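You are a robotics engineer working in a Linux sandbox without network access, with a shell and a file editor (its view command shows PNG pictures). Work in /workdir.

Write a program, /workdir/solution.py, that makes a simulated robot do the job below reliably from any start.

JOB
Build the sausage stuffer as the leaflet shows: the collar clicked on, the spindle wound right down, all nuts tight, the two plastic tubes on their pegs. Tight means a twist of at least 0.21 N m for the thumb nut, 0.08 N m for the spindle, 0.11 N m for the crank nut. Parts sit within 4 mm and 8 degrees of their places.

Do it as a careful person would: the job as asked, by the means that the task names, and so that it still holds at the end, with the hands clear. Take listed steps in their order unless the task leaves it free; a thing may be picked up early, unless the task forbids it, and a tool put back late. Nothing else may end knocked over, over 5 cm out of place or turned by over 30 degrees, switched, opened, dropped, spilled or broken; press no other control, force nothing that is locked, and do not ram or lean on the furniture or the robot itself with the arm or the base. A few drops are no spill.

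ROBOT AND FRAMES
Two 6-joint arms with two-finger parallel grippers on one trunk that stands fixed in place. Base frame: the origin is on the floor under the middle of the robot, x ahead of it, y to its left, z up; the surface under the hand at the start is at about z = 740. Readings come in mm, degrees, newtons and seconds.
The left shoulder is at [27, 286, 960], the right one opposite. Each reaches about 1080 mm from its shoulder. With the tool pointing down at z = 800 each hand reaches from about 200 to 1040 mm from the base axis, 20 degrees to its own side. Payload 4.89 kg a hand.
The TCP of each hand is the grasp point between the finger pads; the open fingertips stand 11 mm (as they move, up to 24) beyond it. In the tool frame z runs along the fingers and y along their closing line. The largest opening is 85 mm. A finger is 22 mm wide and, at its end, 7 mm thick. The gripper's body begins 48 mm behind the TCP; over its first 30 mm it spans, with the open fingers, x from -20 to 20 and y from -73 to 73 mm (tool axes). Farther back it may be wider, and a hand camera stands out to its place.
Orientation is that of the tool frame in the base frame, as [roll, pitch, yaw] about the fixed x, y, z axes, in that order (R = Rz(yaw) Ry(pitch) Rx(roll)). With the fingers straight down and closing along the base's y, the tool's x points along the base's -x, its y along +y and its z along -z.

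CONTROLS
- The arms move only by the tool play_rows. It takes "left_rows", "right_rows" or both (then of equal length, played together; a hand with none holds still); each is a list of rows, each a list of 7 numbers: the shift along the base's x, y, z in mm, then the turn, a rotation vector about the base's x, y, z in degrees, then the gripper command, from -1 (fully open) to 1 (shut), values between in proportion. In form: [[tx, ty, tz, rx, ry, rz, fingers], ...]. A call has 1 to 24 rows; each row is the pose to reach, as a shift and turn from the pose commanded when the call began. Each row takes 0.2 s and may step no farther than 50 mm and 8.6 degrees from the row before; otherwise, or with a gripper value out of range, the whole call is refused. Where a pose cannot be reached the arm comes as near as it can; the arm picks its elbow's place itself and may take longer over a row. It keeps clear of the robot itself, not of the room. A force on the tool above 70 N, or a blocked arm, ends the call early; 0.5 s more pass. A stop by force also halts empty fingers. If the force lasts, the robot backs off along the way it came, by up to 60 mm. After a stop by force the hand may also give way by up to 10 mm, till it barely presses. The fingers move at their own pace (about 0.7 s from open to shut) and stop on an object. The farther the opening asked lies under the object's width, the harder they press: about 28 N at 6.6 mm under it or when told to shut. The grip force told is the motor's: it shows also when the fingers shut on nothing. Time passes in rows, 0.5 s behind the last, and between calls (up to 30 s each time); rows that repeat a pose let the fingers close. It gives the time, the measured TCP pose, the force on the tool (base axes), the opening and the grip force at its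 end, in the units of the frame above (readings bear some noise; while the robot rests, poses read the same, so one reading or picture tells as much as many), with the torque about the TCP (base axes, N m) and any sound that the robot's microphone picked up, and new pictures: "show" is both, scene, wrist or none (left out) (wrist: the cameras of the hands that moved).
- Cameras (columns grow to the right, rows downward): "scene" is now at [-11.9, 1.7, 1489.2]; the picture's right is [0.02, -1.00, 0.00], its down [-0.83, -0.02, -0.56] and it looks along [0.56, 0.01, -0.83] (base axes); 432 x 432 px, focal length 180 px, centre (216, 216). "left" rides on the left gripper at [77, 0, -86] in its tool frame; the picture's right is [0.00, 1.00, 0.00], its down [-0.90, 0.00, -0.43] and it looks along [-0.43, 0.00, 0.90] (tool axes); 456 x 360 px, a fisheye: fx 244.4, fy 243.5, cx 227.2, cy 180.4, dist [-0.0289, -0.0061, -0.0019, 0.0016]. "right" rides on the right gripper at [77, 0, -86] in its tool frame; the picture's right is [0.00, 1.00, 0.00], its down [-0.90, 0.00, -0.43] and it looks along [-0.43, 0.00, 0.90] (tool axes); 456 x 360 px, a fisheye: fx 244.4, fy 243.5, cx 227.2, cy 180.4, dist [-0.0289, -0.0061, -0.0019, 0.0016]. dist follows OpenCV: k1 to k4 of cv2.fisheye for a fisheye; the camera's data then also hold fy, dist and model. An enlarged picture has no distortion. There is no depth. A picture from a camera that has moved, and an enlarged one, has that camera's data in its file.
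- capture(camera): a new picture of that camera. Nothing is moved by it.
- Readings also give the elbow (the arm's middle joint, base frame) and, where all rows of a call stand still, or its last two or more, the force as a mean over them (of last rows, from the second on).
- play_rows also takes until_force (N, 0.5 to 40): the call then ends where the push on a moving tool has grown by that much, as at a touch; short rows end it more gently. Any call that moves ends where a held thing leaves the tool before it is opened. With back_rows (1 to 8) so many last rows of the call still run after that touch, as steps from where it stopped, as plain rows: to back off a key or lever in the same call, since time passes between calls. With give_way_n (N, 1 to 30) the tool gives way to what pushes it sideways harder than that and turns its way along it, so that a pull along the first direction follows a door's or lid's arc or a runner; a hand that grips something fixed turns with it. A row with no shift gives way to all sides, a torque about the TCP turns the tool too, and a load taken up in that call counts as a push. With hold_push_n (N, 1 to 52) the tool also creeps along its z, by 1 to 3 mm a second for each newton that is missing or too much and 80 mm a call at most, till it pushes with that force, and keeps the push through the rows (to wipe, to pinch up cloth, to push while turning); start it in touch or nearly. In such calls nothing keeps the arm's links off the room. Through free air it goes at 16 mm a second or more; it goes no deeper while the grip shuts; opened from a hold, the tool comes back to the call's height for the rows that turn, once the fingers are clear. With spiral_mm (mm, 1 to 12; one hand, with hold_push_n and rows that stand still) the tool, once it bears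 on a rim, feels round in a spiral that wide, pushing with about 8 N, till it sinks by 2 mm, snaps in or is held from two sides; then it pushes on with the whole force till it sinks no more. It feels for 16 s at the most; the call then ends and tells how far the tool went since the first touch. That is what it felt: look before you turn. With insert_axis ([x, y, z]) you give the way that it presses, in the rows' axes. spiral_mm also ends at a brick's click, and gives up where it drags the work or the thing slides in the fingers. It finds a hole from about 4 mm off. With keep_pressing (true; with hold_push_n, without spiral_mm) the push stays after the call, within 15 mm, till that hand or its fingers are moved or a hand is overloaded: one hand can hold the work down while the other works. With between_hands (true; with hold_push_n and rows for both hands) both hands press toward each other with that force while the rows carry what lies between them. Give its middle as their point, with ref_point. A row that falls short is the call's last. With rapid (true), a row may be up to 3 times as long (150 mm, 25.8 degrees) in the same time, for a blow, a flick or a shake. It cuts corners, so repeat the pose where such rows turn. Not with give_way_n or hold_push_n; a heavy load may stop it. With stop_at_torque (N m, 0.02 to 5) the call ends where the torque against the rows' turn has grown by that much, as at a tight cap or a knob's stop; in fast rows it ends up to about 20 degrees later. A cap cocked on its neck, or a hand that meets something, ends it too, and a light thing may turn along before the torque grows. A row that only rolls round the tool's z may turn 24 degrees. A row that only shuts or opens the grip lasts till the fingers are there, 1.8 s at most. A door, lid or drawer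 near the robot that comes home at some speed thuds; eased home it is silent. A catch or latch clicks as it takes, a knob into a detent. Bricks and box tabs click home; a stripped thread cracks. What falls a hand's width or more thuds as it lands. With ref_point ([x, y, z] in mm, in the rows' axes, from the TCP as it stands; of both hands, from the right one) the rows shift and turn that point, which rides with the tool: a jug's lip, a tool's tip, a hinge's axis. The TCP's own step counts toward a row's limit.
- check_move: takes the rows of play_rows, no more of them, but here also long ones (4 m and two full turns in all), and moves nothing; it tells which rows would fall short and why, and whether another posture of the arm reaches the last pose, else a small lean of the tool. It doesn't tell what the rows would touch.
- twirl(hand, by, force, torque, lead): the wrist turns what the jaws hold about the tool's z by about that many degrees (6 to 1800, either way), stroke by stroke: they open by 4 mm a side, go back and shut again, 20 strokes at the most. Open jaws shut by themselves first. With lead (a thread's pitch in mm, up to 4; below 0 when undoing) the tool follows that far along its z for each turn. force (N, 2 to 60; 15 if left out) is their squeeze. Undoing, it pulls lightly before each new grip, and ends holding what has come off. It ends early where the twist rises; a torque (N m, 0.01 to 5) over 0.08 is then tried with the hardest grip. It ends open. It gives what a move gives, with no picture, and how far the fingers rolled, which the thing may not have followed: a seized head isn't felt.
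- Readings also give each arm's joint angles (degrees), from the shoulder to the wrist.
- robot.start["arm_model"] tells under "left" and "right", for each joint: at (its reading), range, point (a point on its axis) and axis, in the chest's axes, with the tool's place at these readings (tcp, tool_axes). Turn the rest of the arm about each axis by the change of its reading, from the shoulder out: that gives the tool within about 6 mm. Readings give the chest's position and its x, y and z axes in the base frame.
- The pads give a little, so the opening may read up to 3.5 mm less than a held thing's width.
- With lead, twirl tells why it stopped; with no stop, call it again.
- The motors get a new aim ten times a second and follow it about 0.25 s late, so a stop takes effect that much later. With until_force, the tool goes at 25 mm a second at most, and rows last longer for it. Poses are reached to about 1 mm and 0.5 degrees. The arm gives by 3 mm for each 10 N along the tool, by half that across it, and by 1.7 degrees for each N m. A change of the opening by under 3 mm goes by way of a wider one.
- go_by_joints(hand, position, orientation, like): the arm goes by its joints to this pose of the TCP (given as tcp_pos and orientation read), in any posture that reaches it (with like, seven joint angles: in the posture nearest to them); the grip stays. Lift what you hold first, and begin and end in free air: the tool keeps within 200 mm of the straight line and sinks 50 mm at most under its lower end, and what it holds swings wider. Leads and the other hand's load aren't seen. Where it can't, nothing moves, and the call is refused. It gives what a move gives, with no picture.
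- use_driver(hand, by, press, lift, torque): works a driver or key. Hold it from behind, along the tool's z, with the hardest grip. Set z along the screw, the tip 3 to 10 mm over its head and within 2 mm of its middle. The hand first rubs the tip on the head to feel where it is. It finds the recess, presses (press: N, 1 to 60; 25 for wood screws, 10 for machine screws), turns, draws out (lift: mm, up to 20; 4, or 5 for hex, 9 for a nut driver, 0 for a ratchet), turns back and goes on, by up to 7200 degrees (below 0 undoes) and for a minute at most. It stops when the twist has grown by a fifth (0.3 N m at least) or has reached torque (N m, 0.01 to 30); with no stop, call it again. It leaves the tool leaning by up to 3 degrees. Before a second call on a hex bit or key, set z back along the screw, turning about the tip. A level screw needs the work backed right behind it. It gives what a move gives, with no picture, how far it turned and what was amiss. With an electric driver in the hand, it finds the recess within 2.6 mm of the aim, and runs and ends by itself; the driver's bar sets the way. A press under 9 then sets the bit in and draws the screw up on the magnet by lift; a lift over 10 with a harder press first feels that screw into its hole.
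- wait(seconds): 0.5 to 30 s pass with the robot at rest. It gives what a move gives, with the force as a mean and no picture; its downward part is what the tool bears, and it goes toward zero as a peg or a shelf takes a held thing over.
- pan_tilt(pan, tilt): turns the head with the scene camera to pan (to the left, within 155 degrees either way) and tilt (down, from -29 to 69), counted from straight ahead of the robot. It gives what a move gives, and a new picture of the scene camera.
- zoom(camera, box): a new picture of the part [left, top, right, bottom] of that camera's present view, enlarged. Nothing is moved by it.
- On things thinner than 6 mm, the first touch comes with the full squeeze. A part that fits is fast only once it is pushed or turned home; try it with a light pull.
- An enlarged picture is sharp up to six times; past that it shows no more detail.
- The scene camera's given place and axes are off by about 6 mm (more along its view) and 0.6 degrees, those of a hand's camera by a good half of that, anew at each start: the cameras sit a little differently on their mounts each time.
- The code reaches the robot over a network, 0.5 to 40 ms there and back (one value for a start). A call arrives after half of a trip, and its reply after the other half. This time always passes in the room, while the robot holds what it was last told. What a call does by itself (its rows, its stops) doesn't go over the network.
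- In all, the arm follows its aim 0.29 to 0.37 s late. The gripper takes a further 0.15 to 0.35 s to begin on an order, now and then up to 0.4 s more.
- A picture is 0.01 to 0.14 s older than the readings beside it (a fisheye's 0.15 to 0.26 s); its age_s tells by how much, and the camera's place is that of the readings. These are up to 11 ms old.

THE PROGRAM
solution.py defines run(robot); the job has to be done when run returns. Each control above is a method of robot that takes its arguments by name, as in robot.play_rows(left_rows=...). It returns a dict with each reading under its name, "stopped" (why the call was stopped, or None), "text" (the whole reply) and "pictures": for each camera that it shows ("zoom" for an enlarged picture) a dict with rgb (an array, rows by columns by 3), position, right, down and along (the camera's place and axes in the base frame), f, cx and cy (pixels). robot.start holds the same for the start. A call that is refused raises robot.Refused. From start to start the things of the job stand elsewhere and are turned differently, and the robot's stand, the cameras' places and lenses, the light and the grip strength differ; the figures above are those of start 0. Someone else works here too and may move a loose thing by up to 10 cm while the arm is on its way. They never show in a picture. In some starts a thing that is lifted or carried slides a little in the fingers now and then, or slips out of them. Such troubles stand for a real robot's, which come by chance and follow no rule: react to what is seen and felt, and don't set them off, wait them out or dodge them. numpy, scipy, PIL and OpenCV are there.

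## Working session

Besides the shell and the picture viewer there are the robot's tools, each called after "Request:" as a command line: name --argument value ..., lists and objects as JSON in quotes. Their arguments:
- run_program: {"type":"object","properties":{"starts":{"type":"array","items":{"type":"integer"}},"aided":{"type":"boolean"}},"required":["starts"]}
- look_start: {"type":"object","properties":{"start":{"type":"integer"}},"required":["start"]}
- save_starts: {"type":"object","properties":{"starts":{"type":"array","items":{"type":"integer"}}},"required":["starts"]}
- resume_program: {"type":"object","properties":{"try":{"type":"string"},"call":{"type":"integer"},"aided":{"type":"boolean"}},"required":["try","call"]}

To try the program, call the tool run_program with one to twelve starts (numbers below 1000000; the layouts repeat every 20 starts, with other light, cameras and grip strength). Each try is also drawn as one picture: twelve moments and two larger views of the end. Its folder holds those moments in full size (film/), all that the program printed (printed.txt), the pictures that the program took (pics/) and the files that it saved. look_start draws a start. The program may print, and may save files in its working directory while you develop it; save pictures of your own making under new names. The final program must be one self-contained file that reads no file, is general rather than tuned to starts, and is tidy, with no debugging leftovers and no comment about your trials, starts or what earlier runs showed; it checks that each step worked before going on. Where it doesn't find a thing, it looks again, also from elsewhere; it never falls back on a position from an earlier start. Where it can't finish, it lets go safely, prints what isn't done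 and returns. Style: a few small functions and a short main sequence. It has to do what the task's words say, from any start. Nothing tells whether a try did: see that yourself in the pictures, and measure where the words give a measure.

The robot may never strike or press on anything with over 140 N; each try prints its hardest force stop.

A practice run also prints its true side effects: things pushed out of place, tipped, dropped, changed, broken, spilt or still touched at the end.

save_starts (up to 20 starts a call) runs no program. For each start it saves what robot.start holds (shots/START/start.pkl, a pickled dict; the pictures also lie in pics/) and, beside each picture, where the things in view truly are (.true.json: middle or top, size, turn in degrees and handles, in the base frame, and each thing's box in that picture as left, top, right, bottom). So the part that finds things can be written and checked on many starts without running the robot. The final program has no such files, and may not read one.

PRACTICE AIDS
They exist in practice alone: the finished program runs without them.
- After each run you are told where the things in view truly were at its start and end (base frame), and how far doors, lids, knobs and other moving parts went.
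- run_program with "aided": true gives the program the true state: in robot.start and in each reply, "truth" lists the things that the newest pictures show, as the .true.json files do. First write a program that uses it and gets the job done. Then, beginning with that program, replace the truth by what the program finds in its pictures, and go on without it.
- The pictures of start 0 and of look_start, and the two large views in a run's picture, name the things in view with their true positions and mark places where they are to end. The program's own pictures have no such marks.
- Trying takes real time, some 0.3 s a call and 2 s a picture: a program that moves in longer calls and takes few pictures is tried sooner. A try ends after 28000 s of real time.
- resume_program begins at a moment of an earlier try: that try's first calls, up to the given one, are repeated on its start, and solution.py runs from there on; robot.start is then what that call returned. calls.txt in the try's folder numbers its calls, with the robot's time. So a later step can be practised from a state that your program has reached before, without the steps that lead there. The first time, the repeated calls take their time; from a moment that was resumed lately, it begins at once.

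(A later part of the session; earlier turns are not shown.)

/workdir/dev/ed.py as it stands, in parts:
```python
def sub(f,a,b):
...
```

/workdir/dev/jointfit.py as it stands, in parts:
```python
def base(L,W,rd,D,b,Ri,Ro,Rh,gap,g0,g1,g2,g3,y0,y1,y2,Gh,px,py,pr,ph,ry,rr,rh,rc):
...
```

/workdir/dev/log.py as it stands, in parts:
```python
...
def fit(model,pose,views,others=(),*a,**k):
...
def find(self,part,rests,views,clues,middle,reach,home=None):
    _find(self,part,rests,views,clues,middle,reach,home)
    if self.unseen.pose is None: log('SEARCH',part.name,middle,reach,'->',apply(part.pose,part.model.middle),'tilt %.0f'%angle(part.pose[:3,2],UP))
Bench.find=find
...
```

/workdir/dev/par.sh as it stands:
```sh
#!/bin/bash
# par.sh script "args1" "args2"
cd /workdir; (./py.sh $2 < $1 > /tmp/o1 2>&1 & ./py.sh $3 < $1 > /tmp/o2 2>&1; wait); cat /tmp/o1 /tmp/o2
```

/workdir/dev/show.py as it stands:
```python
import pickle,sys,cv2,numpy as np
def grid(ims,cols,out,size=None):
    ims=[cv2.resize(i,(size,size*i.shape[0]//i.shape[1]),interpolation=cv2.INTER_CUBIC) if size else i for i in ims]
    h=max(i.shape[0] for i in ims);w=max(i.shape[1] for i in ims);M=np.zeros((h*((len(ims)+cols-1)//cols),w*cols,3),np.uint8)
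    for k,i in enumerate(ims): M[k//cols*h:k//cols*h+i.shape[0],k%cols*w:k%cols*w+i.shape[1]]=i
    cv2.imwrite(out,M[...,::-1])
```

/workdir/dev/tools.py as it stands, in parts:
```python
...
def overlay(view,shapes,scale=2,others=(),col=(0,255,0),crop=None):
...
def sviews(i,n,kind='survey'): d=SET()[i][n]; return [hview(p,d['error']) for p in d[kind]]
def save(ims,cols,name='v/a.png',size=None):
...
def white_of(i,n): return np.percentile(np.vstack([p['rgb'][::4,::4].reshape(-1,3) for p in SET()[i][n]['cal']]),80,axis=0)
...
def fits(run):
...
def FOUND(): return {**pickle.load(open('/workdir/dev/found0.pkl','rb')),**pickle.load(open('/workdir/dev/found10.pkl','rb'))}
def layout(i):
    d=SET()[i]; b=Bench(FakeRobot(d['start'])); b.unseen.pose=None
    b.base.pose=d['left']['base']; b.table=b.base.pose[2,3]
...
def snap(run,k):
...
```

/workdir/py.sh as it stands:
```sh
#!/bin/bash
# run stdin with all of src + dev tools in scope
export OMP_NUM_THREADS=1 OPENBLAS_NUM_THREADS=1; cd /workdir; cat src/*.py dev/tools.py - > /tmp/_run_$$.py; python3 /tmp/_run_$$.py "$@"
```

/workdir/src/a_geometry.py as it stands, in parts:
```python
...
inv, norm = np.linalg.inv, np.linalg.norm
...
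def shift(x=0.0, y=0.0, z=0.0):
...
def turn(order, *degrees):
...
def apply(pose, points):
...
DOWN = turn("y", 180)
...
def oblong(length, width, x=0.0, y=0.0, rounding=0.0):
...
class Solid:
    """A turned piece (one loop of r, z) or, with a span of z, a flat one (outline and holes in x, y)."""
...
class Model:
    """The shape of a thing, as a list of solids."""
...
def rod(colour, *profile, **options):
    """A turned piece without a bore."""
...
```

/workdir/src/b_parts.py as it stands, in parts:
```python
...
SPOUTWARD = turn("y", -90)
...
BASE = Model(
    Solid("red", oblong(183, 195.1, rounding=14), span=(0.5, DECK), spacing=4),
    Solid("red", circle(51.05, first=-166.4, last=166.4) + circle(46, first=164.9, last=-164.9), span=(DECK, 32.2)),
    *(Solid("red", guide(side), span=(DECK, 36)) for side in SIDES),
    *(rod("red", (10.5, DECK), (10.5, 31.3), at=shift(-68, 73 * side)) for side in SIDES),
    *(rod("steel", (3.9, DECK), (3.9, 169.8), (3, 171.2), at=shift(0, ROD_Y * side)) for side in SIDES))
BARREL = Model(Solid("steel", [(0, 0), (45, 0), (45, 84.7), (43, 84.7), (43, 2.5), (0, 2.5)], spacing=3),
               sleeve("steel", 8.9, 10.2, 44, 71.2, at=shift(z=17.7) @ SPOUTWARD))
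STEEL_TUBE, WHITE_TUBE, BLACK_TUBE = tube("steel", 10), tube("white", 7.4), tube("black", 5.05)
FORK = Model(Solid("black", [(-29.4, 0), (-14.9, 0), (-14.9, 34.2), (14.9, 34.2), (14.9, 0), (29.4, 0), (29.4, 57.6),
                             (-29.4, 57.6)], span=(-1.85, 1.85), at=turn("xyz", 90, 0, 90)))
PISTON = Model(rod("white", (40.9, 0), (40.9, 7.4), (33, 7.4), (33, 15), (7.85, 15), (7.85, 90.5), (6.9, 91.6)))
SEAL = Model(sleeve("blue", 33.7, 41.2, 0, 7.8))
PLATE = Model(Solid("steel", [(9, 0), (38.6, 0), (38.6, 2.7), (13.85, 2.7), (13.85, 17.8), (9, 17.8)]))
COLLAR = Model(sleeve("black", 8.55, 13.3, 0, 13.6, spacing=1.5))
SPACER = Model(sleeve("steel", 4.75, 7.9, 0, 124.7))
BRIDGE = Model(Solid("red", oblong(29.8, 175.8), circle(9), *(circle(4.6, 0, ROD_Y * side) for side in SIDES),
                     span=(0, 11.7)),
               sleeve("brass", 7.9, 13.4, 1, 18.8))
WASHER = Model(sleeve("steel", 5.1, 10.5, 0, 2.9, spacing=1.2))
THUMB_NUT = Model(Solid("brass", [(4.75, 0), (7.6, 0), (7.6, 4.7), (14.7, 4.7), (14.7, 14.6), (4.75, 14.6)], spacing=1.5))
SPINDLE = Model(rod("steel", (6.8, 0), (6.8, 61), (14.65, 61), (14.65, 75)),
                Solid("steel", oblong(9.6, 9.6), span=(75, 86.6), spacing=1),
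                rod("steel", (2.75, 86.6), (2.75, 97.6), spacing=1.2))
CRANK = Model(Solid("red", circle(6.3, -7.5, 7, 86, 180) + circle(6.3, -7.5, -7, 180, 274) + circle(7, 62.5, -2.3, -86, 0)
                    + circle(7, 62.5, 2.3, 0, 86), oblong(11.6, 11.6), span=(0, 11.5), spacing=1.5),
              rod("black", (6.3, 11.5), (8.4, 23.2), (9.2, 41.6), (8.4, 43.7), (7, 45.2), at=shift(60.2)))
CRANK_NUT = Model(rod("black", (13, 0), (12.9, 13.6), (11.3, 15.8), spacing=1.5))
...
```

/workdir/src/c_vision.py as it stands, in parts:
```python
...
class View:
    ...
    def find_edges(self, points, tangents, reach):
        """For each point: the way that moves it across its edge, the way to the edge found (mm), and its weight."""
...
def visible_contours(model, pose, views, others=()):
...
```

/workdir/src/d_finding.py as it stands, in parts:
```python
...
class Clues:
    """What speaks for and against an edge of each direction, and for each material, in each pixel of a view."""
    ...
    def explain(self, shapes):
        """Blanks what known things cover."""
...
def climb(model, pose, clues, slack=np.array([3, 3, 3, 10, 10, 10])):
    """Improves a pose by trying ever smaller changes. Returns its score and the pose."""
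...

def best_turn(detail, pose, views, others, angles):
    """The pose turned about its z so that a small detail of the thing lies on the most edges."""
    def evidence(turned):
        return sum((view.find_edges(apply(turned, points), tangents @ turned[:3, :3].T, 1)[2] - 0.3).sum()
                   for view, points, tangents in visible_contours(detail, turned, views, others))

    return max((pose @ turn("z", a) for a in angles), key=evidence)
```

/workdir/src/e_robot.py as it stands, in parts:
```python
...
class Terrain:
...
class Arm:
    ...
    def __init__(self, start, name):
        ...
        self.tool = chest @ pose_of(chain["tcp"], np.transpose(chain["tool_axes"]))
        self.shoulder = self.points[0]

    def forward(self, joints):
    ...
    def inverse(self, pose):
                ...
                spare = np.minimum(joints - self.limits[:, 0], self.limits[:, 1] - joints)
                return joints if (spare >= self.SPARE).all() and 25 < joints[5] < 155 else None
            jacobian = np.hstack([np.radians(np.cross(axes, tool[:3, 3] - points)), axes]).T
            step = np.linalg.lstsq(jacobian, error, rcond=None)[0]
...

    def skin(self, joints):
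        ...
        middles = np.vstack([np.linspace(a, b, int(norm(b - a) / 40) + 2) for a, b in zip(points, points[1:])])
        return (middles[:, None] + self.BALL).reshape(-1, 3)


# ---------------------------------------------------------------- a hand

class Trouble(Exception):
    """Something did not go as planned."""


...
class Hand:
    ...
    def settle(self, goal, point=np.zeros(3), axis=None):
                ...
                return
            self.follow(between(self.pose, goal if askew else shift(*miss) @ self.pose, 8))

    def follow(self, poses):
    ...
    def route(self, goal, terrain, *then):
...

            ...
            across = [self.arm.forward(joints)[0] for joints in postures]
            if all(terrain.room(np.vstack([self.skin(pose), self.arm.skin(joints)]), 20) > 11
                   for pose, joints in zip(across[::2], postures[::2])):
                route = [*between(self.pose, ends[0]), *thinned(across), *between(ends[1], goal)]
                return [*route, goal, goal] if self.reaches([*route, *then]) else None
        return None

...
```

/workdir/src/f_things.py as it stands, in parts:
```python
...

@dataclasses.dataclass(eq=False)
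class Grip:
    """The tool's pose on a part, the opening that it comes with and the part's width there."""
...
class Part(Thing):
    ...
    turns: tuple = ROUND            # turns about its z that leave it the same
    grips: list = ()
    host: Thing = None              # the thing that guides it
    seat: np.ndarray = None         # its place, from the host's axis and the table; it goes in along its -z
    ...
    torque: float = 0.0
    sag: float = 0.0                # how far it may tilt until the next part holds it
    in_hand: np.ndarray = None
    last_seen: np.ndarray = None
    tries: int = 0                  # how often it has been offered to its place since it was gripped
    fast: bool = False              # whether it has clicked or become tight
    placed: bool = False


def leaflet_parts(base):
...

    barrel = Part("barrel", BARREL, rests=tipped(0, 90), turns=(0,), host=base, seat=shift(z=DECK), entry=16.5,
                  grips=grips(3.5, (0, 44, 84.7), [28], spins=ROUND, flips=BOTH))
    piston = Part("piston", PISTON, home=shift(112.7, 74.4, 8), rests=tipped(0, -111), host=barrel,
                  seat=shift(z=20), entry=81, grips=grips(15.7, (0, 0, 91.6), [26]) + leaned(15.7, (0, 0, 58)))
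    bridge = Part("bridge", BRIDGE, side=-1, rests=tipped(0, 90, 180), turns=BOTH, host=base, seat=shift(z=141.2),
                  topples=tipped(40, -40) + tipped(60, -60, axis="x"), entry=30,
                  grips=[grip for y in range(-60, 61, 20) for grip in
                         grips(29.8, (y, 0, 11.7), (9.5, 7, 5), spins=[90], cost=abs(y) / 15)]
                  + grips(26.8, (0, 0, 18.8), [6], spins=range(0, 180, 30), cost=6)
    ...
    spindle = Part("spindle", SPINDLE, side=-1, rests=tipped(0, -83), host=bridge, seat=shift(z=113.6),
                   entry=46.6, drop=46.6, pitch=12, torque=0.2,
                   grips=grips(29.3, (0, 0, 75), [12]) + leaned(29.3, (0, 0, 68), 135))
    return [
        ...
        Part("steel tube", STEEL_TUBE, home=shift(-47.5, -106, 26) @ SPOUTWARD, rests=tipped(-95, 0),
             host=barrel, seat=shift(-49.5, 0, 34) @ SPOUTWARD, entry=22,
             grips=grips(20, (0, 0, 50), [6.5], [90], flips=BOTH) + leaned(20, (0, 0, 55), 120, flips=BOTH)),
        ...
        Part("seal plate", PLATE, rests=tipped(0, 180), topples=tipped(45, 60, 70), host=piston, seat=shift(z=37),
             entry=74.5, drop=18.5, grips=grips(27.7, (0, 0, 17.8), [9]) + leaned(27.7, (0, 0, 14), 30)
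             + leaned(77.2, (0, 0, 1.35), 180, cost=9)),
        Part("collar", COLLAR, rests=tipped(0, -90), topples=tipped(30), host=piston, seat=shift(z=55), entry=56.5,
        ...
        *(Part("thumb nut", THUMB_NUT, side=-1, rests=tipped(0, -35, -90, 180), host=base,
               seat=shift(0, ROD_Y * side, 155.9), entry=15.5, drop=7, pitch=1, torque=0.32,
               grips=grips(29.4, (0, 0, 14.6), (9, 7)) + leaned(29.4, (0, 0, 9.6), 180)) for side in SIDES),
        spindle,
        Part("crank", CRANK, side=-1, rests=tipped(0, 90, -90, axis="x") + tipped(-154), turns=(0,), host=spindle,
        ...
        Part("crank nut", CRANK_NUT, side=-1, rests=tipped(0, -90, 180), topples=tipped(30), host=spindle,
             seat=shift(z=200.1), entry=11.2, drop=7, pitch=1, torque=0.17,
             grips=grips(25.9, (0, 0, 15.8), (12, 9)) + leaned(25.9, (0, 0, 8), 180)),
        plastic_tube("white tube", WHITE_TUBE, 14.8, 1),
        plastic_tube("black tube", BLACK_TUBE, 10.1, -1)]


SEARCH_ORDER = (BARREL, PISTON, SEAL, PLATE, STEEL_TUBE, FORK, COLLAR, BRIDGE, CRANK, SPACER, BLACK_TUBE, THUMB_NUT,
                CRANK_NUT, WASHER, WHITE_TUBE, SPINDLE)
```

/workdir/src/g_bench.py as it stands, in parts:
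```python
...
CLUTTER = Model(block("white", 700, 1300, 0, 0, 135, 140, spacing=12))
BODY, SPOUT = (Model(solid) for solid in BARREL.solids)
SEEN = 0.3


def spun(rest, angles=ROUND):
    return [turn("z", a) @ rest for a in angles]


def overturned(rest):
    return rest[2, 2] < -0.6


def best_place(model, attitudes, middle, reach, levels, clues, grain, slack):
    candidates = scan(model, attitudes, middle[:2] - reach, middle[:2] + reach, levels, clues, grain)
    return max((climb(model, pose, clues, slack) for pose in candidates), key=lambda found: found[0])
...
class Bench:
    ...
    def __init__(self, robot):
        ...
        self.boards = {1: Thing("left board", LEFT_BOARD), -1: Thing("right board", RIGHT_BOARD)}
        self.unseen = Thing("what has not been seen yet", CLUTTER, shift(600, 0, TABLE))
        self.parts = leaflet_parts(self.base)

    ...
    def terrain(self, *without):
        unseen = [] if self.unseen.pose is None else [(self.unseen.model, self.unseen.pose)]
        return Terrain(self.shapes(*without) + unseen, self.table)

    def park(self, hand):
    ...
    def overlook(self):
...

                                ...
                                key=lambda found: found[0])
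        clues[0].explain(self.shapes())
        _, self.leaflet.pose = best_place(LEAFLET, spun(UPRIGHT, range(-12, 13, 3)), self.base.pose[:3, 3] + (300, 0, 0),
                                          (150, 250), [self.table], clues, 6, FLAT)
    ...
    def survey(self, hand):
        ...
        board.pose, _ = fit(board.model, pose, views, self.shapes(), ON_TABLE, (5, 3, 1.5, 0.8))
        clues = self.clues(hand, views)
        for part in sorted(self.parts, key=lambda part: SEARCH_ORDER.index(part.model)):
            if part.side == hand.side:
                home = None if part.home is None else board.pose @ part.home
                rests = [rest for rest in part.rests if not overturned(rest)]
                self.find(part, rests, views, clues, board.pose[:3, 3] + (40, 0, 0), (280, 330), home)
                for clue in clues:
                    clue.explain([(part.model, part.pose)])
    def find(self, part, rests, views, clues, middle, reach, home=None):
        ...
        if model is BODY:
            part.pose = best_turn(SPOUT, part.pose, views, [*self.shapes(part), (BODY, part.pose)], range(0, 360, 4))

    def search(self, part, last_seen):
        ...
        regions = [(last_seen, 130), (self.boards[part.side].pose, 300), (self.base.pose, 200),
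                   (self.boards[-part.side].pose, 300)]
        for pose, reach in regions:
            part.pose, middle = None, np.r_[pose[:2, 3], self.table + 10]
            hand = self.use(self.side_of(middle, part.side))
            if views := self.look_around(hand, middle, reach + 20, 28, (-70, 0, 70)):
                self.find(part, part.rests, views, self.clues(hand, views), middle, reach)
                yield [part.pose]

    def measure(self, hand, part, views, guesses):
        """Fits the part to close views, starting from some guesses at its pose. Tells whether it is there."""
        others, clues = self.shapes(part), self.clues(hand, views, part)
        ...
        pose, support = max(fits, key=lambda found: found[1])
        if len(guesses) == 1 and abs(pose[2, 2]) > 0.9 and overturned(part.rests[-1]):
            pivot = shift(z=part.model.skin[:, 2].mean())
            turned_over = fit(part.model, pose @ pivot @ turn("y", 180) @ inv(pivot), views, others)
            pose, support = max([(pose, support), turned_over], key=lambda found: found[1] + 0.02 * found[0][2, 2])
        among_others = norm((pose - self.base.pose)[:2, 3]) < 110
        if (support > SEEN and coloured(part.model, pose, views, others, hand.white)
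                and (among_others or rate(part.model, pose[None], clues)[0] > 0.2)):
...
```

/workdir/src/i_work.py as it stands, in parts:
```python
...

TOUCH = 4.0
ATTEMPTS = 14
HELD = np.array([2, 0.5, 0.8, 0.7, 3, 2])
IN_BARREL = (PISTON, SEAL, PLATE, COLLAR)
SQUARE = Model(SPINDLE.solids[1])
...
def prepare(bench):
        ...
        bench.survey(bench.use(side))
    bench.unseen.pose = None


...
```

```bash
cd /workdir && for s in 209 218; do echo == $s; grep -E "^ *[0-9]+ +[0-9.]+ (done|FAILED|TROUBLE|NOT|SEARCH)" runs/025_start$s/log.txt | cut -c5-110 | head -42; done
```

```text
== 209
  208.8 done barrel [-0.4 -0.5  0.9] tilt 0.2 113s cpu 6
  232.4 SEARCH steel tube [481.4 143.  749.3] 130 -> [438.4 140.5 765.9] tilt 89
  346.1 TROUBLE feed it does not go in
  414.2 TROUBLE feed it does not go in
  484.0 done steel tube [2.  2.4 0.1] tilt 3.3 275s cpu 15
  531.6 done fork [0.7 0.3 0.7] tilt 0.1 48s cpu 3
  581.5 done piston [ 0.4 -0.6  1. ] tilt 0.2 50s cpu 4
  633.5 done seal [ 1.  -0.3  1.4] tilt 0.8 52s cpu 4
  685.3 done seal plate [ 1.4 -0.9  0.9] tilt 0.4 52s cpu 4
  732.9 done collar [-0.8  1.   0.8] tilt 1.7 48s cpu 4
  802.1 done spacer [-0.1  0.8 -0.2] tilt 0.0 69s cpu 3
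  868.1 TROUBLE take it has been moved
  892.6 TROUBLE take it has been moved
  909.5 TROUBLE take it has been moved
  945.6 TROUBLE take the fingers missed it
  985.7 TROUBLE take the fingers missed it
 1024.0 TROUBLE take the fingers missed it
 1058.9 TROUBLE take it has been moved
 1094.6 TROUBLE take it has been moved
 1133.5 TROUBLE take it has been moved
 1175.8 TROUBLE take the fingers missed it
 1217.6 TROUBLE take the fingers missed it
 1257.1 TROUBLE take it has been moved
 1292.5 TROUBLE take it has been moved
 1295.2 FAILED spacer [ 12.6   1.9 -11.8] tilt 0.2 493s cpu 227
== 218
  182.5 done barrel [-0.4 -0.3  0.1] tilt 0.3 86s cpu 4
  248.9 done steel tube [0.9 3.1 1.1] tilt 3.7 66s cpu 3
  296.6 done fork [ 0.5 -1.2 -0.6] tilt 0.7 48s cpu 4
  350.2 done piston [-0.1  0.2 -0.1] tilt 0.2 54s cpu 5
  394.0 done seal [-0.7 -0.6 -0.5] tilt 1.0 44s cpu 4
  450.2 done seal plate [-0.8 -0.2  0.6] tilt 0.9 56s cpu 6
  499.5 done collar [ 1.8 -0.5 -1.9] tilt 3.0 49s cpu 4
  560.1 done spacer [ 0.2 -0.2  0.1] tilt 0.1 61s cpu 3
  579.8 SEARCH spacer [ 742.3 -405.1  749. ] 130 -> [ 747.8 -396.9  790. ] tilt 7
  600.0 SEARCH spacer [ 626.2 -406.1  749. ] 300 -> [ 752.7 -396.7  790.7] tilt 13
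  624.5 SEARCH spacer [ 670.7 -138.3  749. ] 200 -> [ 863.  -336.3  749.9] tilt 100
  652.8 SEARCH spacer [621.  143.4 749. ] 300 -> [858.1  -6.1 768.2] tilt 110
  683.1 TROUBLE locate it is nowhere to be seen
  697.8 SEARCH spacer [ 742.3 -405.1  749. ] 130 -> [ 750.8 -353.4  809.6] tilt 0
  745.1 done spacer [ 0.1 -0.6  0. ] tilt 0.1 185s cpu 26
  797.3 done bridge [-0.3  0.2  0.1] tilt 0.3 52s cpu 4
  843.6 done washer [-0.9  0.8  0.4] tilt 0.2 46s cpu 3
  884.5 done washer [ 1.4  0.1 -0.1] tilt 4.5 41s cpu 3
 1096.5 done thumb nut [-0.4  0.3  0.3] tilt 1.8 212s cpu 4
 1311.0 done thumb nut [ 0.2 -0.2  0.7] tilt 2.4 214s cpu 4
 1482.6 done spindle [-0.1 -0.   0.1] tilt 0.2 172s cpu 6
 1580.2 done crank [-0.8 -0.1  2.6] tilt 9.5 98s cpu 8
 1796.6 done crank nut [-0.   0.2  1. ] tilt 0.8 216s cpu 3
 1816.7 SEARCH white tube [ 788.3 -248.8  749. ] 130 -> [ 658.9 -253.   753.2] tilt 92
 1837.2 SEARCH white tube [ 626.2 -406.1  749. ] 300 -> [ 752.8 -404.   790.2] tilt 1
 1886.1 done white tube [ 0.1 -0.5  1.1] tilt 0.1 90s cpu 12
 1904.6 TROUBLE approach the right hand was stopped: stopped in row 10 (right hand): the arm was blocked; 
 1923.4 TROUBLE approach the right hand was stopped: stopped in row 9 (right hand): the arm was blocked; t
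 1941.5 TROUBLE approach the right hand was stopped: stopped in row 10 (right hand): the arm was blocked; 
 1959.5 TROUBLE approach the right hand was stopped: stopped in row 9 (right hand): the arm was blocked; t
 1977.4 TROUBLE approach the right hand was stopped: stopped in row 10 (right hand): the arm was blocked (
 1995.4 TROUBLE approach the right hand was stopped: stopped in row 9 (right hand): the arm was blocked; t
 2013.3 TROUBLE approach the right hand was stopped: stopped in row 10 (right hand): the arm was blocked; 
 2031.5 TROUBLE approach the right hand was stopped: stopped in row 9 (right hand): the arm was blocked; t
 2049.9 TROUBLE approach the right hand was stopped: stopped in row 10 (right hand): the arm was blocked (
 2067.5 TROUBLE approach the right hand was stopped: stopped in row 9 (right hand): the arm was blocked; t
 2085.2 TROUBLE approach the right hand was stopped: stopped in row 10 (right hand): the arm was blocked; 
 2102.7 TROUBLE approach the right hand was stopped: stopped in row 9 (right hand): the arm was blocked; t
 2121.9 TROUBLE approach the right hand was stopped: stopped in row 10 (right hand): the arm was blocked; 
 2141.4 TROUBLE approach the right hand was stopped: stopped in row 9 (right hand): the arm was blocked; t
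 2143.9 FAILED black tube [ 145.2 -358.6    1.6] tilt 98.5 258s cpu 67
```

```bash
cd /workdir && awk '/===== 8/{p=1} p' runs/025_start209/log.txt | grep -A14 "check_host" | head -18 | sed -E "s/STOP the push on the tool grew/STOP/; s/left_mean force.*right_mean force: \[[^]]*\]//; s/stopped in row ([0-9]+) \([a-z]+ hand\): //" | cut -c12-200; cat dev/t_load.py; cat dev/t_plan.py
```

```text
 > check_host
 fit#169 check_host BASE sup 0.67 moved [ 0.  -0.2  0.  -0.   0.  -0.1] at [560.5 -17.4 739.3] tilt 0.0
 fit#170 check_load SPACER sup 0.49 moved [-5.2 -1.3  0.6  0.7 -2.2  0.2] at [560.  -90.9 928. ] tilt 2.3
     2r [ -0.3  -1.6 -12.2   0.6   2.2   0.5] r  -> [ 553.4  -91.4 1036. ] F [-0.6 -0.5 -0.2] w 14.8 30.8  
     1r [-1.   0.8 -0.3  0.   0.   0. ] r  -> [ 551.3  -90.7 1036.3] F [ 0.3  0.8 -0.2] w 14.8 31.5  
     1r [ 1.1  0.3 -0.6  0.   0.   0. ] r  -> [ 552.7  -89.9 1035.7] F [-0.7 -0.1 -0.5] w 14.8 31.0  
     1r [ 0.1 -0.7  0.   0.   0.   0. ] r  -> [ 552.7  -90.2 1035.6] F [ 0.6  0.2 -0.2] w 14.8 31.1  
 place [555.1 -91.  755.3] final lean 2 misfit 0.4 0.3
 > feed
     6r [ 0.   0.  -8.9  0.   0.   0. ] r {'until_force': 4.0} -> [ 553.   -90.7 1026.9] F [ 0.3  0.6 -1.9] w 14.8 31.1  
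     24r [   0.     0.  -117.2    0.     0.     0. ] r {'until_force': 4.0} -> [553.4 -90.  959.6] F [0.1 0.4 0.4] w 14.8 30.7 STOP the force on the tool changed by as much as was asked; th
     2r [0. 0. 0. 0. 0. 0.] r {'hold_push_n': 9, 'insert_axis': [-0.0, -0.0, -1.0], 'spiral_mm': 4} -> [567.1 -90.7 879.2] F [-0.2  0.3  0.1] w 14.8 30.7   the right tool went since the fir
     5r [ 0.  0. -7.  0.  0.  0.] r {'until_force': 4.0} -> [567.1 -90.5 877.1] F [ 0.2  0.5 -0.3] w 14.8 30.9 STOP the force on the tool changed by as much as was asked; the commanded pose
 fed to 2.4
     6r [0. 0. 0. 0. 0. 0.] r {'hold_push_n': 10, 'insert_axis': [-0.0, -0.0, -1.0]} -> [567.2 -90.4 867.6] F [-1.4  0.6  2.3] w 14.8 31.1  
     2r [0. 0. 0. 0. 0. 0.] r  -> [567.3 -91.4 865.7] F [ 0.3  0.4 -0.3] w 23.2 0.2  
import os
for run in sys.argv[1:]:
    F=fits(run); last=None
    for k,f in enumerate(F):
        if f['caller']!='check_load' or f['views']==last: continue
        last=f['views']; v=f['get']()[0]; tool=v.screens[0][1]; w=pickle.load(open(f'/workdir/runs/{run}/fits.pkl','rb'))[1][f['views'][0]]['screens'][0][0] if 0 else None
        inh=inv(tool)@f['start']; kw=f['kw']; t0=time.process_time()
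        tip=v.screens[0][0].skin[:,2].max(); piv=shift(z=tip-5); down=-tool[2,:3]*(1,0,1)
        p0,s0=fit(f['m'],f['start'],[v],f['o'],**kw); res=[]
        for d,l in itertools.product((0,4,8,12,16,21,26),(-20,-10,0,10,20)):
            p,s=fit(f['m'],tool@shift(*d*down)@piv@turn('y',l)@inv(piv)@inh,[v],f['o'],**kw); res.append((s,d,l,p))
        s,d,l,p=max(res,key=lambda r:r[0]); e=inv(tool)@p@inv(inh)
        print(run[-3:],k,f['model'],'nom %.2f best %.2f'%(s0,s),d,l,'slide',(apply(e,piv[:3,3])-piv[:3,3]).round(1),'turn',step_to(np.eye(4),e)[3:].round(0),'%.1fs'%(time.process_time()-t0),'***' if s>s0+.06 else '',flush=True)
    fits.cache_clear()
def blocked(T):
    w=apply(T,(0,0,-250)); return w[0]<335 and 290<abs(w[1])<530 and T[2,3]<800
for i in eval(sys.argv[1]):
    b=layout(i); out=[]; t0=time.process_time()
    for k,part in enumerate(b.parts):
        jobs=[(o,False) for o in in_the_way(b,part)]+[(part,True)]
        for p,final in jobs:
          for rnd in range(4):
            t=time.process_time(); places=(seats(b,p) if final else [])+sidings(b,p); p.pose=squared(p); side=b.side_of(p.pose[:3,3],p.side); got=None
            for s in (side,-side):
                h=b.hands[s]; got=next(((T,g,c) for (T,g),c in approaches(h,b.terrain(p),p,places) if not blocked(T)),None)
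                if got: break
            if not got: out.append(f'{k}:{p.name} NOGRIP'); p.pose=seats(b,p)[0].pose; break
            T,g,c=got; ter=b.terrain(p); cr=crowding(ter,T,g.opening,g.width)
            (U,pl),c2=next(destinations(h,ter,g,inv(g.pose),places)); cr2=crowding(ter,U,g.parting,g.width); p.pose=pl.pose
            m=lambda c:round(12/np.exp(c/3))
            if not pl.final or g.cost>=3 or m(cr)<3 or s!=p.side or time.process_time()-t>4 or len(sys.argv)>2:
                out.append(f"{k}:{p.name}{'' if s==p.side else ' OTHER'} g{g.cost:.1f} lean{angle(T[:3,2],-UP):.0f}>{angle(U[:3,2],-UP):.0f} room{m(cr)}>{m(cr2)} {'' if pl.final else 'ASIDE%.0f'%pl.cost} {time.process_time()-t:.0f}s")
            if pl.final or not final: break
        part.placed=True
    print(i,'cpu %.0f'%(time.process_time()-t0),'; '.join(out),flush=True)
```

```bash
cd /workdir && grep -E "fit#.* (find|survey) " runs/025_start218/log.txt | head -22 | tail -13 | sed -E 's/moved \[[^]]*\]//' | cut -c12-120; ./py.sh <<'EOF'
F=fits('025_start218')
ks=[k for k,f in enumerate(F) if f['caller']=='find'][:19]
shapes=[(F[k]['m'] or BODY,F[k]['pose']) for k in ks[7:]]
vs=F[ks[-1]]['get']()
save([overlay(v,shapes,scale=2) for v in vs],3,size=(640,640))
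EOF
```

```text
 fit#11 find BRIDGE sup 0.68  at [ 675.6 -370.3  755.5] tilt 1.7
 fit#12 find CRANK sup 0.73  at [ 566.9 -411.7  760.1] tilt 90.3
 fit#13 find SPACER sup 0.66  at [ 749.6 -299.5  747.2] tilt 0.2
 fit#14 find SPACER sup 0.34  at [ 742.3 -405.1  747. ] tilt 10.5
 fit#15 find BLACK_TUBE sup 0.57  at [ 750.  -570.1  756.5] tilt 98.6
 fit#16 find THUMB_NUT sup 0.71  at [ 473.3 -281.   747. ] tilt 2.3
 fit#17 find THUMB_NUT sup 0.73  at [ 531.  -301.4  747.3] tilt 6.9
 fit#18 find CRANK_NUT sup 0.71  at [ 487.1 -470.1  748. ] tilt 2.2
 fit#19 find WASHER sup 0.89  at [ 605.  -301.7  756.3] tilt 2.8
 fit#20 find WASHER sup 0.87  at [ 606.  -356.7  756.1] tilt 2.0
 fit#21 find WHITE_TUBE sup 0.15  at [ 788.3 -248.8  747.6] tilt 83.7
 fit#22 find SPINDLE sup 0.49  at [ 670.6 -489.7  747.3] tilt 3.4
 fit#131 find SPACER sup 0.22  at [ 748.6 -404.   728.1] tilt 6.6
```

View /workdir/v/a.png

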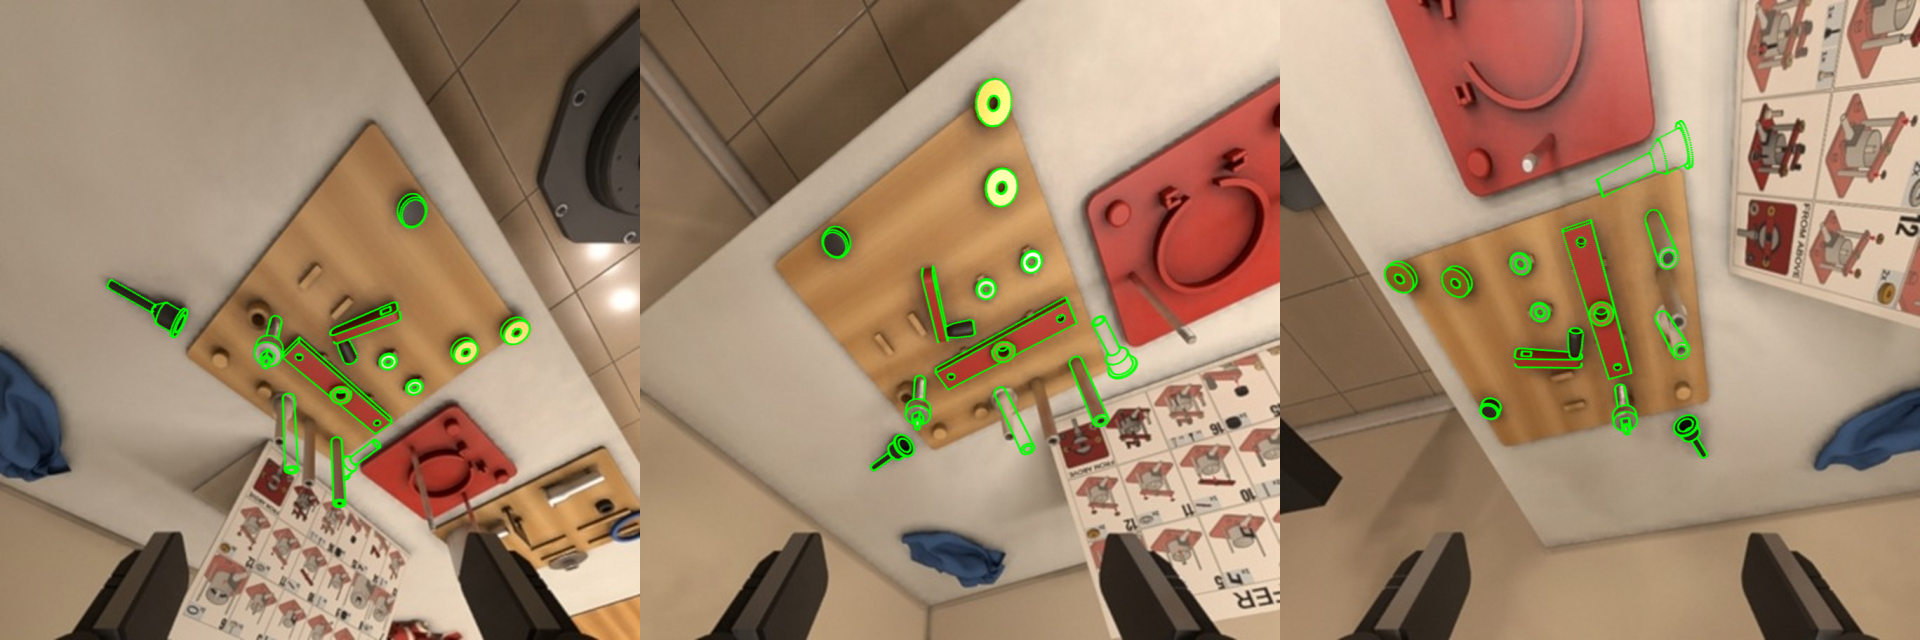

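```bash
cd /workdir && cat > dev/t_home.py <<'EOF'
for s in eval(sys.argv[1]):
    run=f'025_start{s}'; F=fits(run); b=snap(run,0); out=[]
    for side in (1,-1):
        m=b.boards[side].model; f=next(f for f in F if f['caller']=='survey' and f['m'] is m); vs=f['get'](); hand=b.hands[side]
        clues=[Clues(v,hand.white,[(m,f['pose']),(BASE,b.base.pose)],[]) for v in vs]
        for p in b.parts:
            if p.side==side and p.home is not None:
                home=f['pose']@p.home; sc,pose=climb(p.model,home,clues,np.array([1,1,1,2,2,2]))
                q,sup=fit(p.model,home,vs,[(m,f['pose'])],reaches=(2,1.2,.8))
                d=norm(apply(p.pose,p.model.middle)-apply(home,p.model.middle))
                out.append(f"{p.name[:3]} {sc:.2f}/{sup:.2f}{'' if d<6 else ' AWAY%.0f'%d}")
    print(s,' | '.join(out),flush=True); fits.cache_clear()
EOF
dev/par.sh dev/t_home.py "(200,207,208,209,210)" "(211,212,213,214,218)"; nproc
```

```text
200 ste 0.86/0.46 | for 0.89/0.61 | pis 1.74/0.66 | spa 0.68/0.63 | spa 0.49/0.54 | was 2.40/0.86 | was 2.16/0.82
207 ste 0.93/0.56 | for 1.05/0.62 | pis 1.57/0.64 | spa 0.76/0.67 | spa 0.51/0.62 | was 2.27/0.89 | was 2.14/0.85
208 ste 1.03/0.36 | for 0.93/0.50 | pis 1.93/0.57 | spa 0.92/0.67 | spa 0.66/0.59 | was 2.29/0.85 | was 2.16/0.82
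209 ste 0.90/0.44 | for 0.80/0.60 | pis 1.56/0.60 | spa 0.81/0.67 | spa 0.65/0.67 | was 2.27/0.87 | was 2.04/0.84
210 ste 0.85/0.52 | for 1.01/0.61 | pis 1.69/0.65 | spa 0.74/0.60 | spa 0.53/0.52 | was 2.41/0.89 | was 2.26/0.88
211 ste 1.02/0.43 | for 0.81/0.58 | pis 1.68/0.57 | spa 0.67/0.68 | spa 0.37/0.61 | was 2.33/0.88 | was 2.16/0.86
212 ste 0.94/0.42 | for 1.10/0.60 | pis 1.89/0.66 | spa 0.74/0.63 | spa 0.63/0.65 | was 2.34/0.89 | was 2.27/0.86
213 ste 1.10/0.30 | for 1.18/0.52 | pis 1.77/0.57 | spa 0.80/0.65 | spa 0.55/0.56 | was 2.35/0.85 | was 2.19/0.84
214 ste 0.85/0.42 | for 0.97/0.57 | pis 1.89/0.63 | spa 0.81/0.54 | spa 0.62/0.56 | was 2.36/0.84 | was 2.24/0.84
218 ste 1.02/0.33 AWAY7 | for 0.63/0.54 | pis 1.91/0.58 | spa 0.82/0.63 | spa 0.58/0.55 AWAY40 | was 2.44/0.88 | was 2.19/0.85
2
```

```bash
cd /workdir && cat > dev/t_home.py <<'EOF'
for i in eval(sys.argv[1]):
    b=layout(i); out=[]
    for n,side in (('left',1),('right',-1)):
        m=b.boards[side].model; B=FOUND()[i,n][1]; vs=sviews(i,n); white=white_of(i,n)
        clues=[Clues(v,white,[(m,B),(BASE,SET()[i][n]['base'])],[]) for v in vs]
        for p in b.parts:
            if p.side==side and p.home is not None:
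                home=B@p.home; sc,pose=climb(p.model,home,clues,np.array([1,1,1,2,2,2]))
                q,sup=fit(p.model,home,vs,[(m,B)],reaches=(2,1.2,.8))
                d=norm(apply(p.pose,p.model.middle)-apply(home,p.model.middle))
                if d>6 or sc<.45 or sup<.42: out.append(f"{p.name[:3]} {sc:.2f}/{sup:.2f}{'' if d<6 else ' AWAY%.0f'%d}")
    print(i,' | '.join(out),flush=True)
EOF
dev/par.sh dev/t_home.py "range(10)" "range(10,20)"
```

```text
0 
1 
2 
3 
4 ste 0.93/0.38
5 ste 0.93/0.38
6 ste 0.86/0.37
7 ste 1.04/0.35
8 
9 
10 
11 ste 0.90/0.39
12 
13 ste 1.06/0.39
14 
15 ste 1.05/0.40
16 
17 ste 0.95/0.33
18 ste 0.94/0.39
19 
```

```bash
cd /workdir && rm -rf src_bak_1 && cp -r src src_bak_1 && cat dev/ed.py && python3 - <<'EOF'
import sys; sys.path.insert(0,'dev')
from ed import sub
# ---- models
sub('b','''SPINDLE = Model(rod("steel", (6.8, 0), (6.8, 61), (14.65, 61), (14.65, 75)),
                Solid("steel", oblong(9.6, 9.6), span=(75, 86.6), spacing=1),
                rod("steel", (2.75, 86.6), (2.75, 97.6), spacing=1.2))
''','''SPINDLE = Model(rod("steel", (6.8, 0), (6.8, 61), (14.65, 61), (14.65, 75)),
                rod("steel", (2.75, 86.6), (2.75, 97.6), spacing=1.2))
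SQUARE = Model(Solid("steel", oblong(9.6, 9.6), span=(75, 86.6), spacing=1))
''')
# ---- guises
sub('d','''def best_turn(detail, pose, views, others, angles):
    """The pose turned about its z so that a small detail of the thing lies on the most edges."""
    def evidence(turned):
        return sum((view.find_edges(apply(turned, points), tangents @ turned[:3, :3].T, 1)[2] - 0.3).sum()
                   for view, points, tangents in visible_contours(detail, turned, views, others))

    return max((pose @ turn("z", a) for a in angles), key=evidence)''','''def best_guise(part, pose, views, others):
    """Of the poses in which a part looks much the same, the one that lays its telling detail on the most edges."""
    def evidence(guise):
        return sum((view.find_edges(apply(guise, points), tangents @ guise[:3, :3].T, 1)[2] - 0.3).sum()
                   for view, points, tangents in visible_contours(part.detail, guise, views, [(part.model, guise), *others]))

    return max((pose @ change for change in part.guises), key=evidence)''')
sub('f','''@dataclasses.dataclass(eq=False)
class Thing:''','''def spun(rest, angles=ROUND):
    return [turn("z", a) @ rest for a in angles]


def either_way_up(height):
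    return [UPRIGHT, shift(z=2 * height) @ DOWN]


@dataclasses.dataclass(eq=False)
class Thing:''')
sub('g','''def spun(rest, angles=ROUND):
    return [turn("z", a) @ rest for a in angles]


''','')
sub('f','''    grips: list = ()
''','''    guises: list = ()               # changes of its pose that only a detail tells apart
    detail: Model = None
    grips: list = ()
''')
sub('f','''    fast: bool = False  ''','''    doubted: bool = False           # whether the fingers have just failed to find it where it was seen
    fast: bool = False  ''')
sub('f','''entry=16.5,
                  grips=grips(3.5''','''entry=16.5,
                  guises=spun(UPRIGHT, range(0, 360, 4)), detail=Model(BARREL.solids[1]),
                  grips=grips(3.5''')
sub('f','''tipped(60, -60, axis="x"), entry=30,
''','''tipped(60, -60, axis="x"), entry=30,
                  guises=either_way_up(5.85), detail=Model(BRIDGE.solids[1]),
''')
sub('f','''pitch=12, torque=0.2,
''','''pitch=12, torque=0.2, guises=spun(UPRIGHT, range(0, 90, 2)), detail=SQUARE,
''')
sub('f','''             entry=74.5, drop=18.5, grips=grips(27.7, (0, 0, 17.8), [9]) + leaned(27.7, (0, 0, 14), 30)
''','''             entry=74.5, drop=18.5, guises=either_way_up(1.35), detail=Model(rod("steel", (13.85, 2.7), (13.85, 17.8))),
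             grips=grips(27.7, (0, 0, 17.8), [9]) + leaned(27.7, (0, 0, 14), 30)
''')
sub('f','''drop=7, pitch=1, torque=0.32,
''','''drop=7, pitch=1, torque=0.32,
               guises=either_way_up(9.65), detail=Model(rod("brass", (7.6, 0), (7.6, 4.7), spacing=1)),
''')
sub('f','''drop=7, pitch=1, torque=0.17,
''','''drop=7, pitch=1, torque=0.17,
             guises=either_way_up(7.9), detail=Model(rod("black", (3.9, 0), (3.9, 10), spacing=1)),
''')
sub('f','''SEARCH_ORDER = (BARREL, PISTON, SEAL, PLATE, STEEL_TUBE, FORK, COLLAR, BRIDGE, CRANK, SPACER, BLACK_TUBE, THUMB_NUT,
                CRANK_NUT, WASHER, WHITE_TUBE, SPINDLE)''','''SEARCH_ORDER = (PISTON, STEEL_TUBE, FORK, SPACER, WASHER, BARREL, SEAL, PLATE, COLLAR, BRIDGE, CRANK, BLACK_TUBE,
                THUMB_NUT, CRANK_NUT, WHITE_TUBE, SPINDLE)''')
sub('f','''seat=shift(-49.5, 0, 34) @ SPOUTWARD''','''seat=shift(-49.5, 0, 34.4) @ SPOUTWARD''')
sub('f','''    sag: float = 0.0                # how far it may tilt until the next part holds it
''','''    sag: float = 0.0                # how far it may tilt until the next part holds it
''')
# ---- walls
sub('e','''        self.shoulder = self.points[0]
''','''        self.shoulder, self.walls = self.points[0], np.full(2, np.inf)
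''')
sub('e','''                return joints if (spare >= self.SPARE).all() and 25 < joints[5] < 155 else None
''','''                return joints if (spare >= self.SPARE).all() and 25 < joints[5] < 155 and self.leeway(joints) > 12 else None
''')
sub('e','''        return (middles[:, None] + self.BALL).reshape(-1, 3)
''','''        return (middles[:, None] + self.BALL).reshape(-1, 3)

    def leeway(self, joints):
        """How far the arm is from the walls ahead and on the right."""
        return (self.walls - self.skin(joints)[:, :2] * (1, -1)).min()
''')
sub('e','''            if all(terrain.room(np.vstack([self.skin(pose), self.arm.skin(joints)]), 20) > 11
                   for pose, joints in zip(across[::2], postures[::2])):
''','''            if all(terrain.room(np.vstack([self.skin(pose), self.arm.skin(joints)]), 20) > 11
                   and self.arm.leeway(joints) >= min(0, self.arm.leeway(first))
                   for pose, joints in zip(across[::2], postures[::2])):
''')
sub('e','''            self.follow(between(self.pose, goal if askew else shift(*miss) @ self.pose, 8))
''','''            if not self.move(goal if askew else shift(*miss) @ self.pose, 5, until_force=TOUCH):
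                return
''')
sub('e','''class Trouble(Exception):''','''TOUCH = 4.0


class Trouble(Exception):''')
sub('i','''TOUCH = 4.0
''','')
# ---- bench
sub('g','''BODY, SPOUT = (Model(solid) for solid in BARREL.solids)
SEEN = 0.3
''','''BODY = Model(BARREL.solids[0])
SEEN, CLEAR = 0.3, 0.47
''')
sub('g','''        self.unseen = Thing("what has not been seen yet", CLUTTER, shift(600, 0, TABLE))
''','''        self.unsure = [(CLUTTER, shift(600, 0, TABLE))]     # shapes to keep clear of, where things may be
''')
sub('g','''        unseen = [] if self.unseen.pose is None else [(self.unseen.model, self.unseen.pose)]
        return Terrain(self.shapes(*without) + unseen, self.table)
''','''        return Terrain(self.shapes(*without) + self.unsure, self.table)

    def fence(self, pose, ahead, right):
        """Keeps the arms off the walls that stand so far ahead and to the right of a thing."""
        for hand in self.hands.values():
            hand.arm.walls = pose[:2, 3] * (1, -1) + (ahead, right)
''')
sub('g','''        clues[0].explain(self.shapes())
''','''        self.fence(self.base.pose, 540, 685)
        clues[0].explain(self.shapes())
''')
sub('g','''            part.pose = best_turn(SPOUT, part.pose, views, [*self.shapes(part), (BODY, part.pose)], range(0, 360, 4))
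''','''            part.pose = best_guise(part, part.pose, views, self.shapes(part))
''')
sub('g','''                   (self.boards[-part.side].pose, 300)]
        for pose, reach in regions:
''','''                   (self.boards[-part.side].pose, 300)]
        tried = []
        for pose, reach in regions:
''')
sub('g','''                self.find(part, part.rests, views, self.clues(hand, views), middle, reach)
                yield [part.pose]
''','''                clues = self.clues(hand, views)
                for clue in clues:
                    clue.explain(tried)
                self.find(part, part.rests, views, clues, middle, reach)
                tried.append((part.model, part.pose))
                yield [part.pose]
''')
sub('g','''    def measure(self, hand, part, views, guesses):
''','''    def measure(self, hand, part, views, guesses, needed):
''')
sub('g','''        if len(guesses) == 1 and abs(pose[2, 2]) > 0.9 and overturned(part.rests[-1]):
            pivot = shift(z=part.model.skin[:, 2].mean())
            turned_over = fit(part.model, pose @ pivot @ turn("y", 180) @ inv(pivot), views, others)
            pose, support = max([(pose, support), turned_over], key=lambda found: found[1] + 0.02 * found[0][2, 2])
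        among_others = norm((pose - self.base.pose)[:2, 3]) < 110
        if (support > SEEN and''','''        if part.detail:
            pose, support = fit(part.model, best_guise(part, pose, views, others), views, others, reaches=(1.5, 0.8, 0.4))
        among_others = norm((pose - self.base.pose)[:2, 3]) < 110
        if (support > needed and''')
sub('i','''    bench.unseen.pose = None
''','''    bench.fence(bench.boards[-1].pose, 575, 430)
    bench.unsure = []
''')
EOF
sed -i 's/b\.unseen\.pose=None/b.unsure=[]; /; s/b\.unsure=\[\]; $/b.unsure=[]/' dev/log.py dev/tools.py; sed -i 's/self.unseen.pose is None/not any(m is CLUTTER for m,_ in self.unsure)/' dev/log.py; grep -n "unsure\|unseen" dev/log.py dev/tools.py
```

```text
def sub(f,a,b):
    f='/workdir/'+(f if '/' in f else __import__('glob').glob(f'/workdir/src/{f}_*.py')[0][9:])
    s=open(f).read(); assert s.count(a)==1,(f,s.count(a),a); open(f,'w').write(s.replace(a,b))
dev/log.py:47:    b.table=s['table']; b.unsure=[]
dev/log.py:76:    if not any(m is CLUTTER for m,_ in self.unsure): log('SEARCH',part.name,middle,reach,'->',apply(part.pose,part.model.middle),'tilt %.0f'%angle(part.pose[:3,2],UP))
dev/tools.py:112:    d=SET()[i]; b=Bench(FakeRobot(d['start'])); b.unsure=[]
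dev/tools.py:121:    b=Bench(FakeRobot(st)); s=s['state']; b.table=s['table']; b.unsure=[]
```

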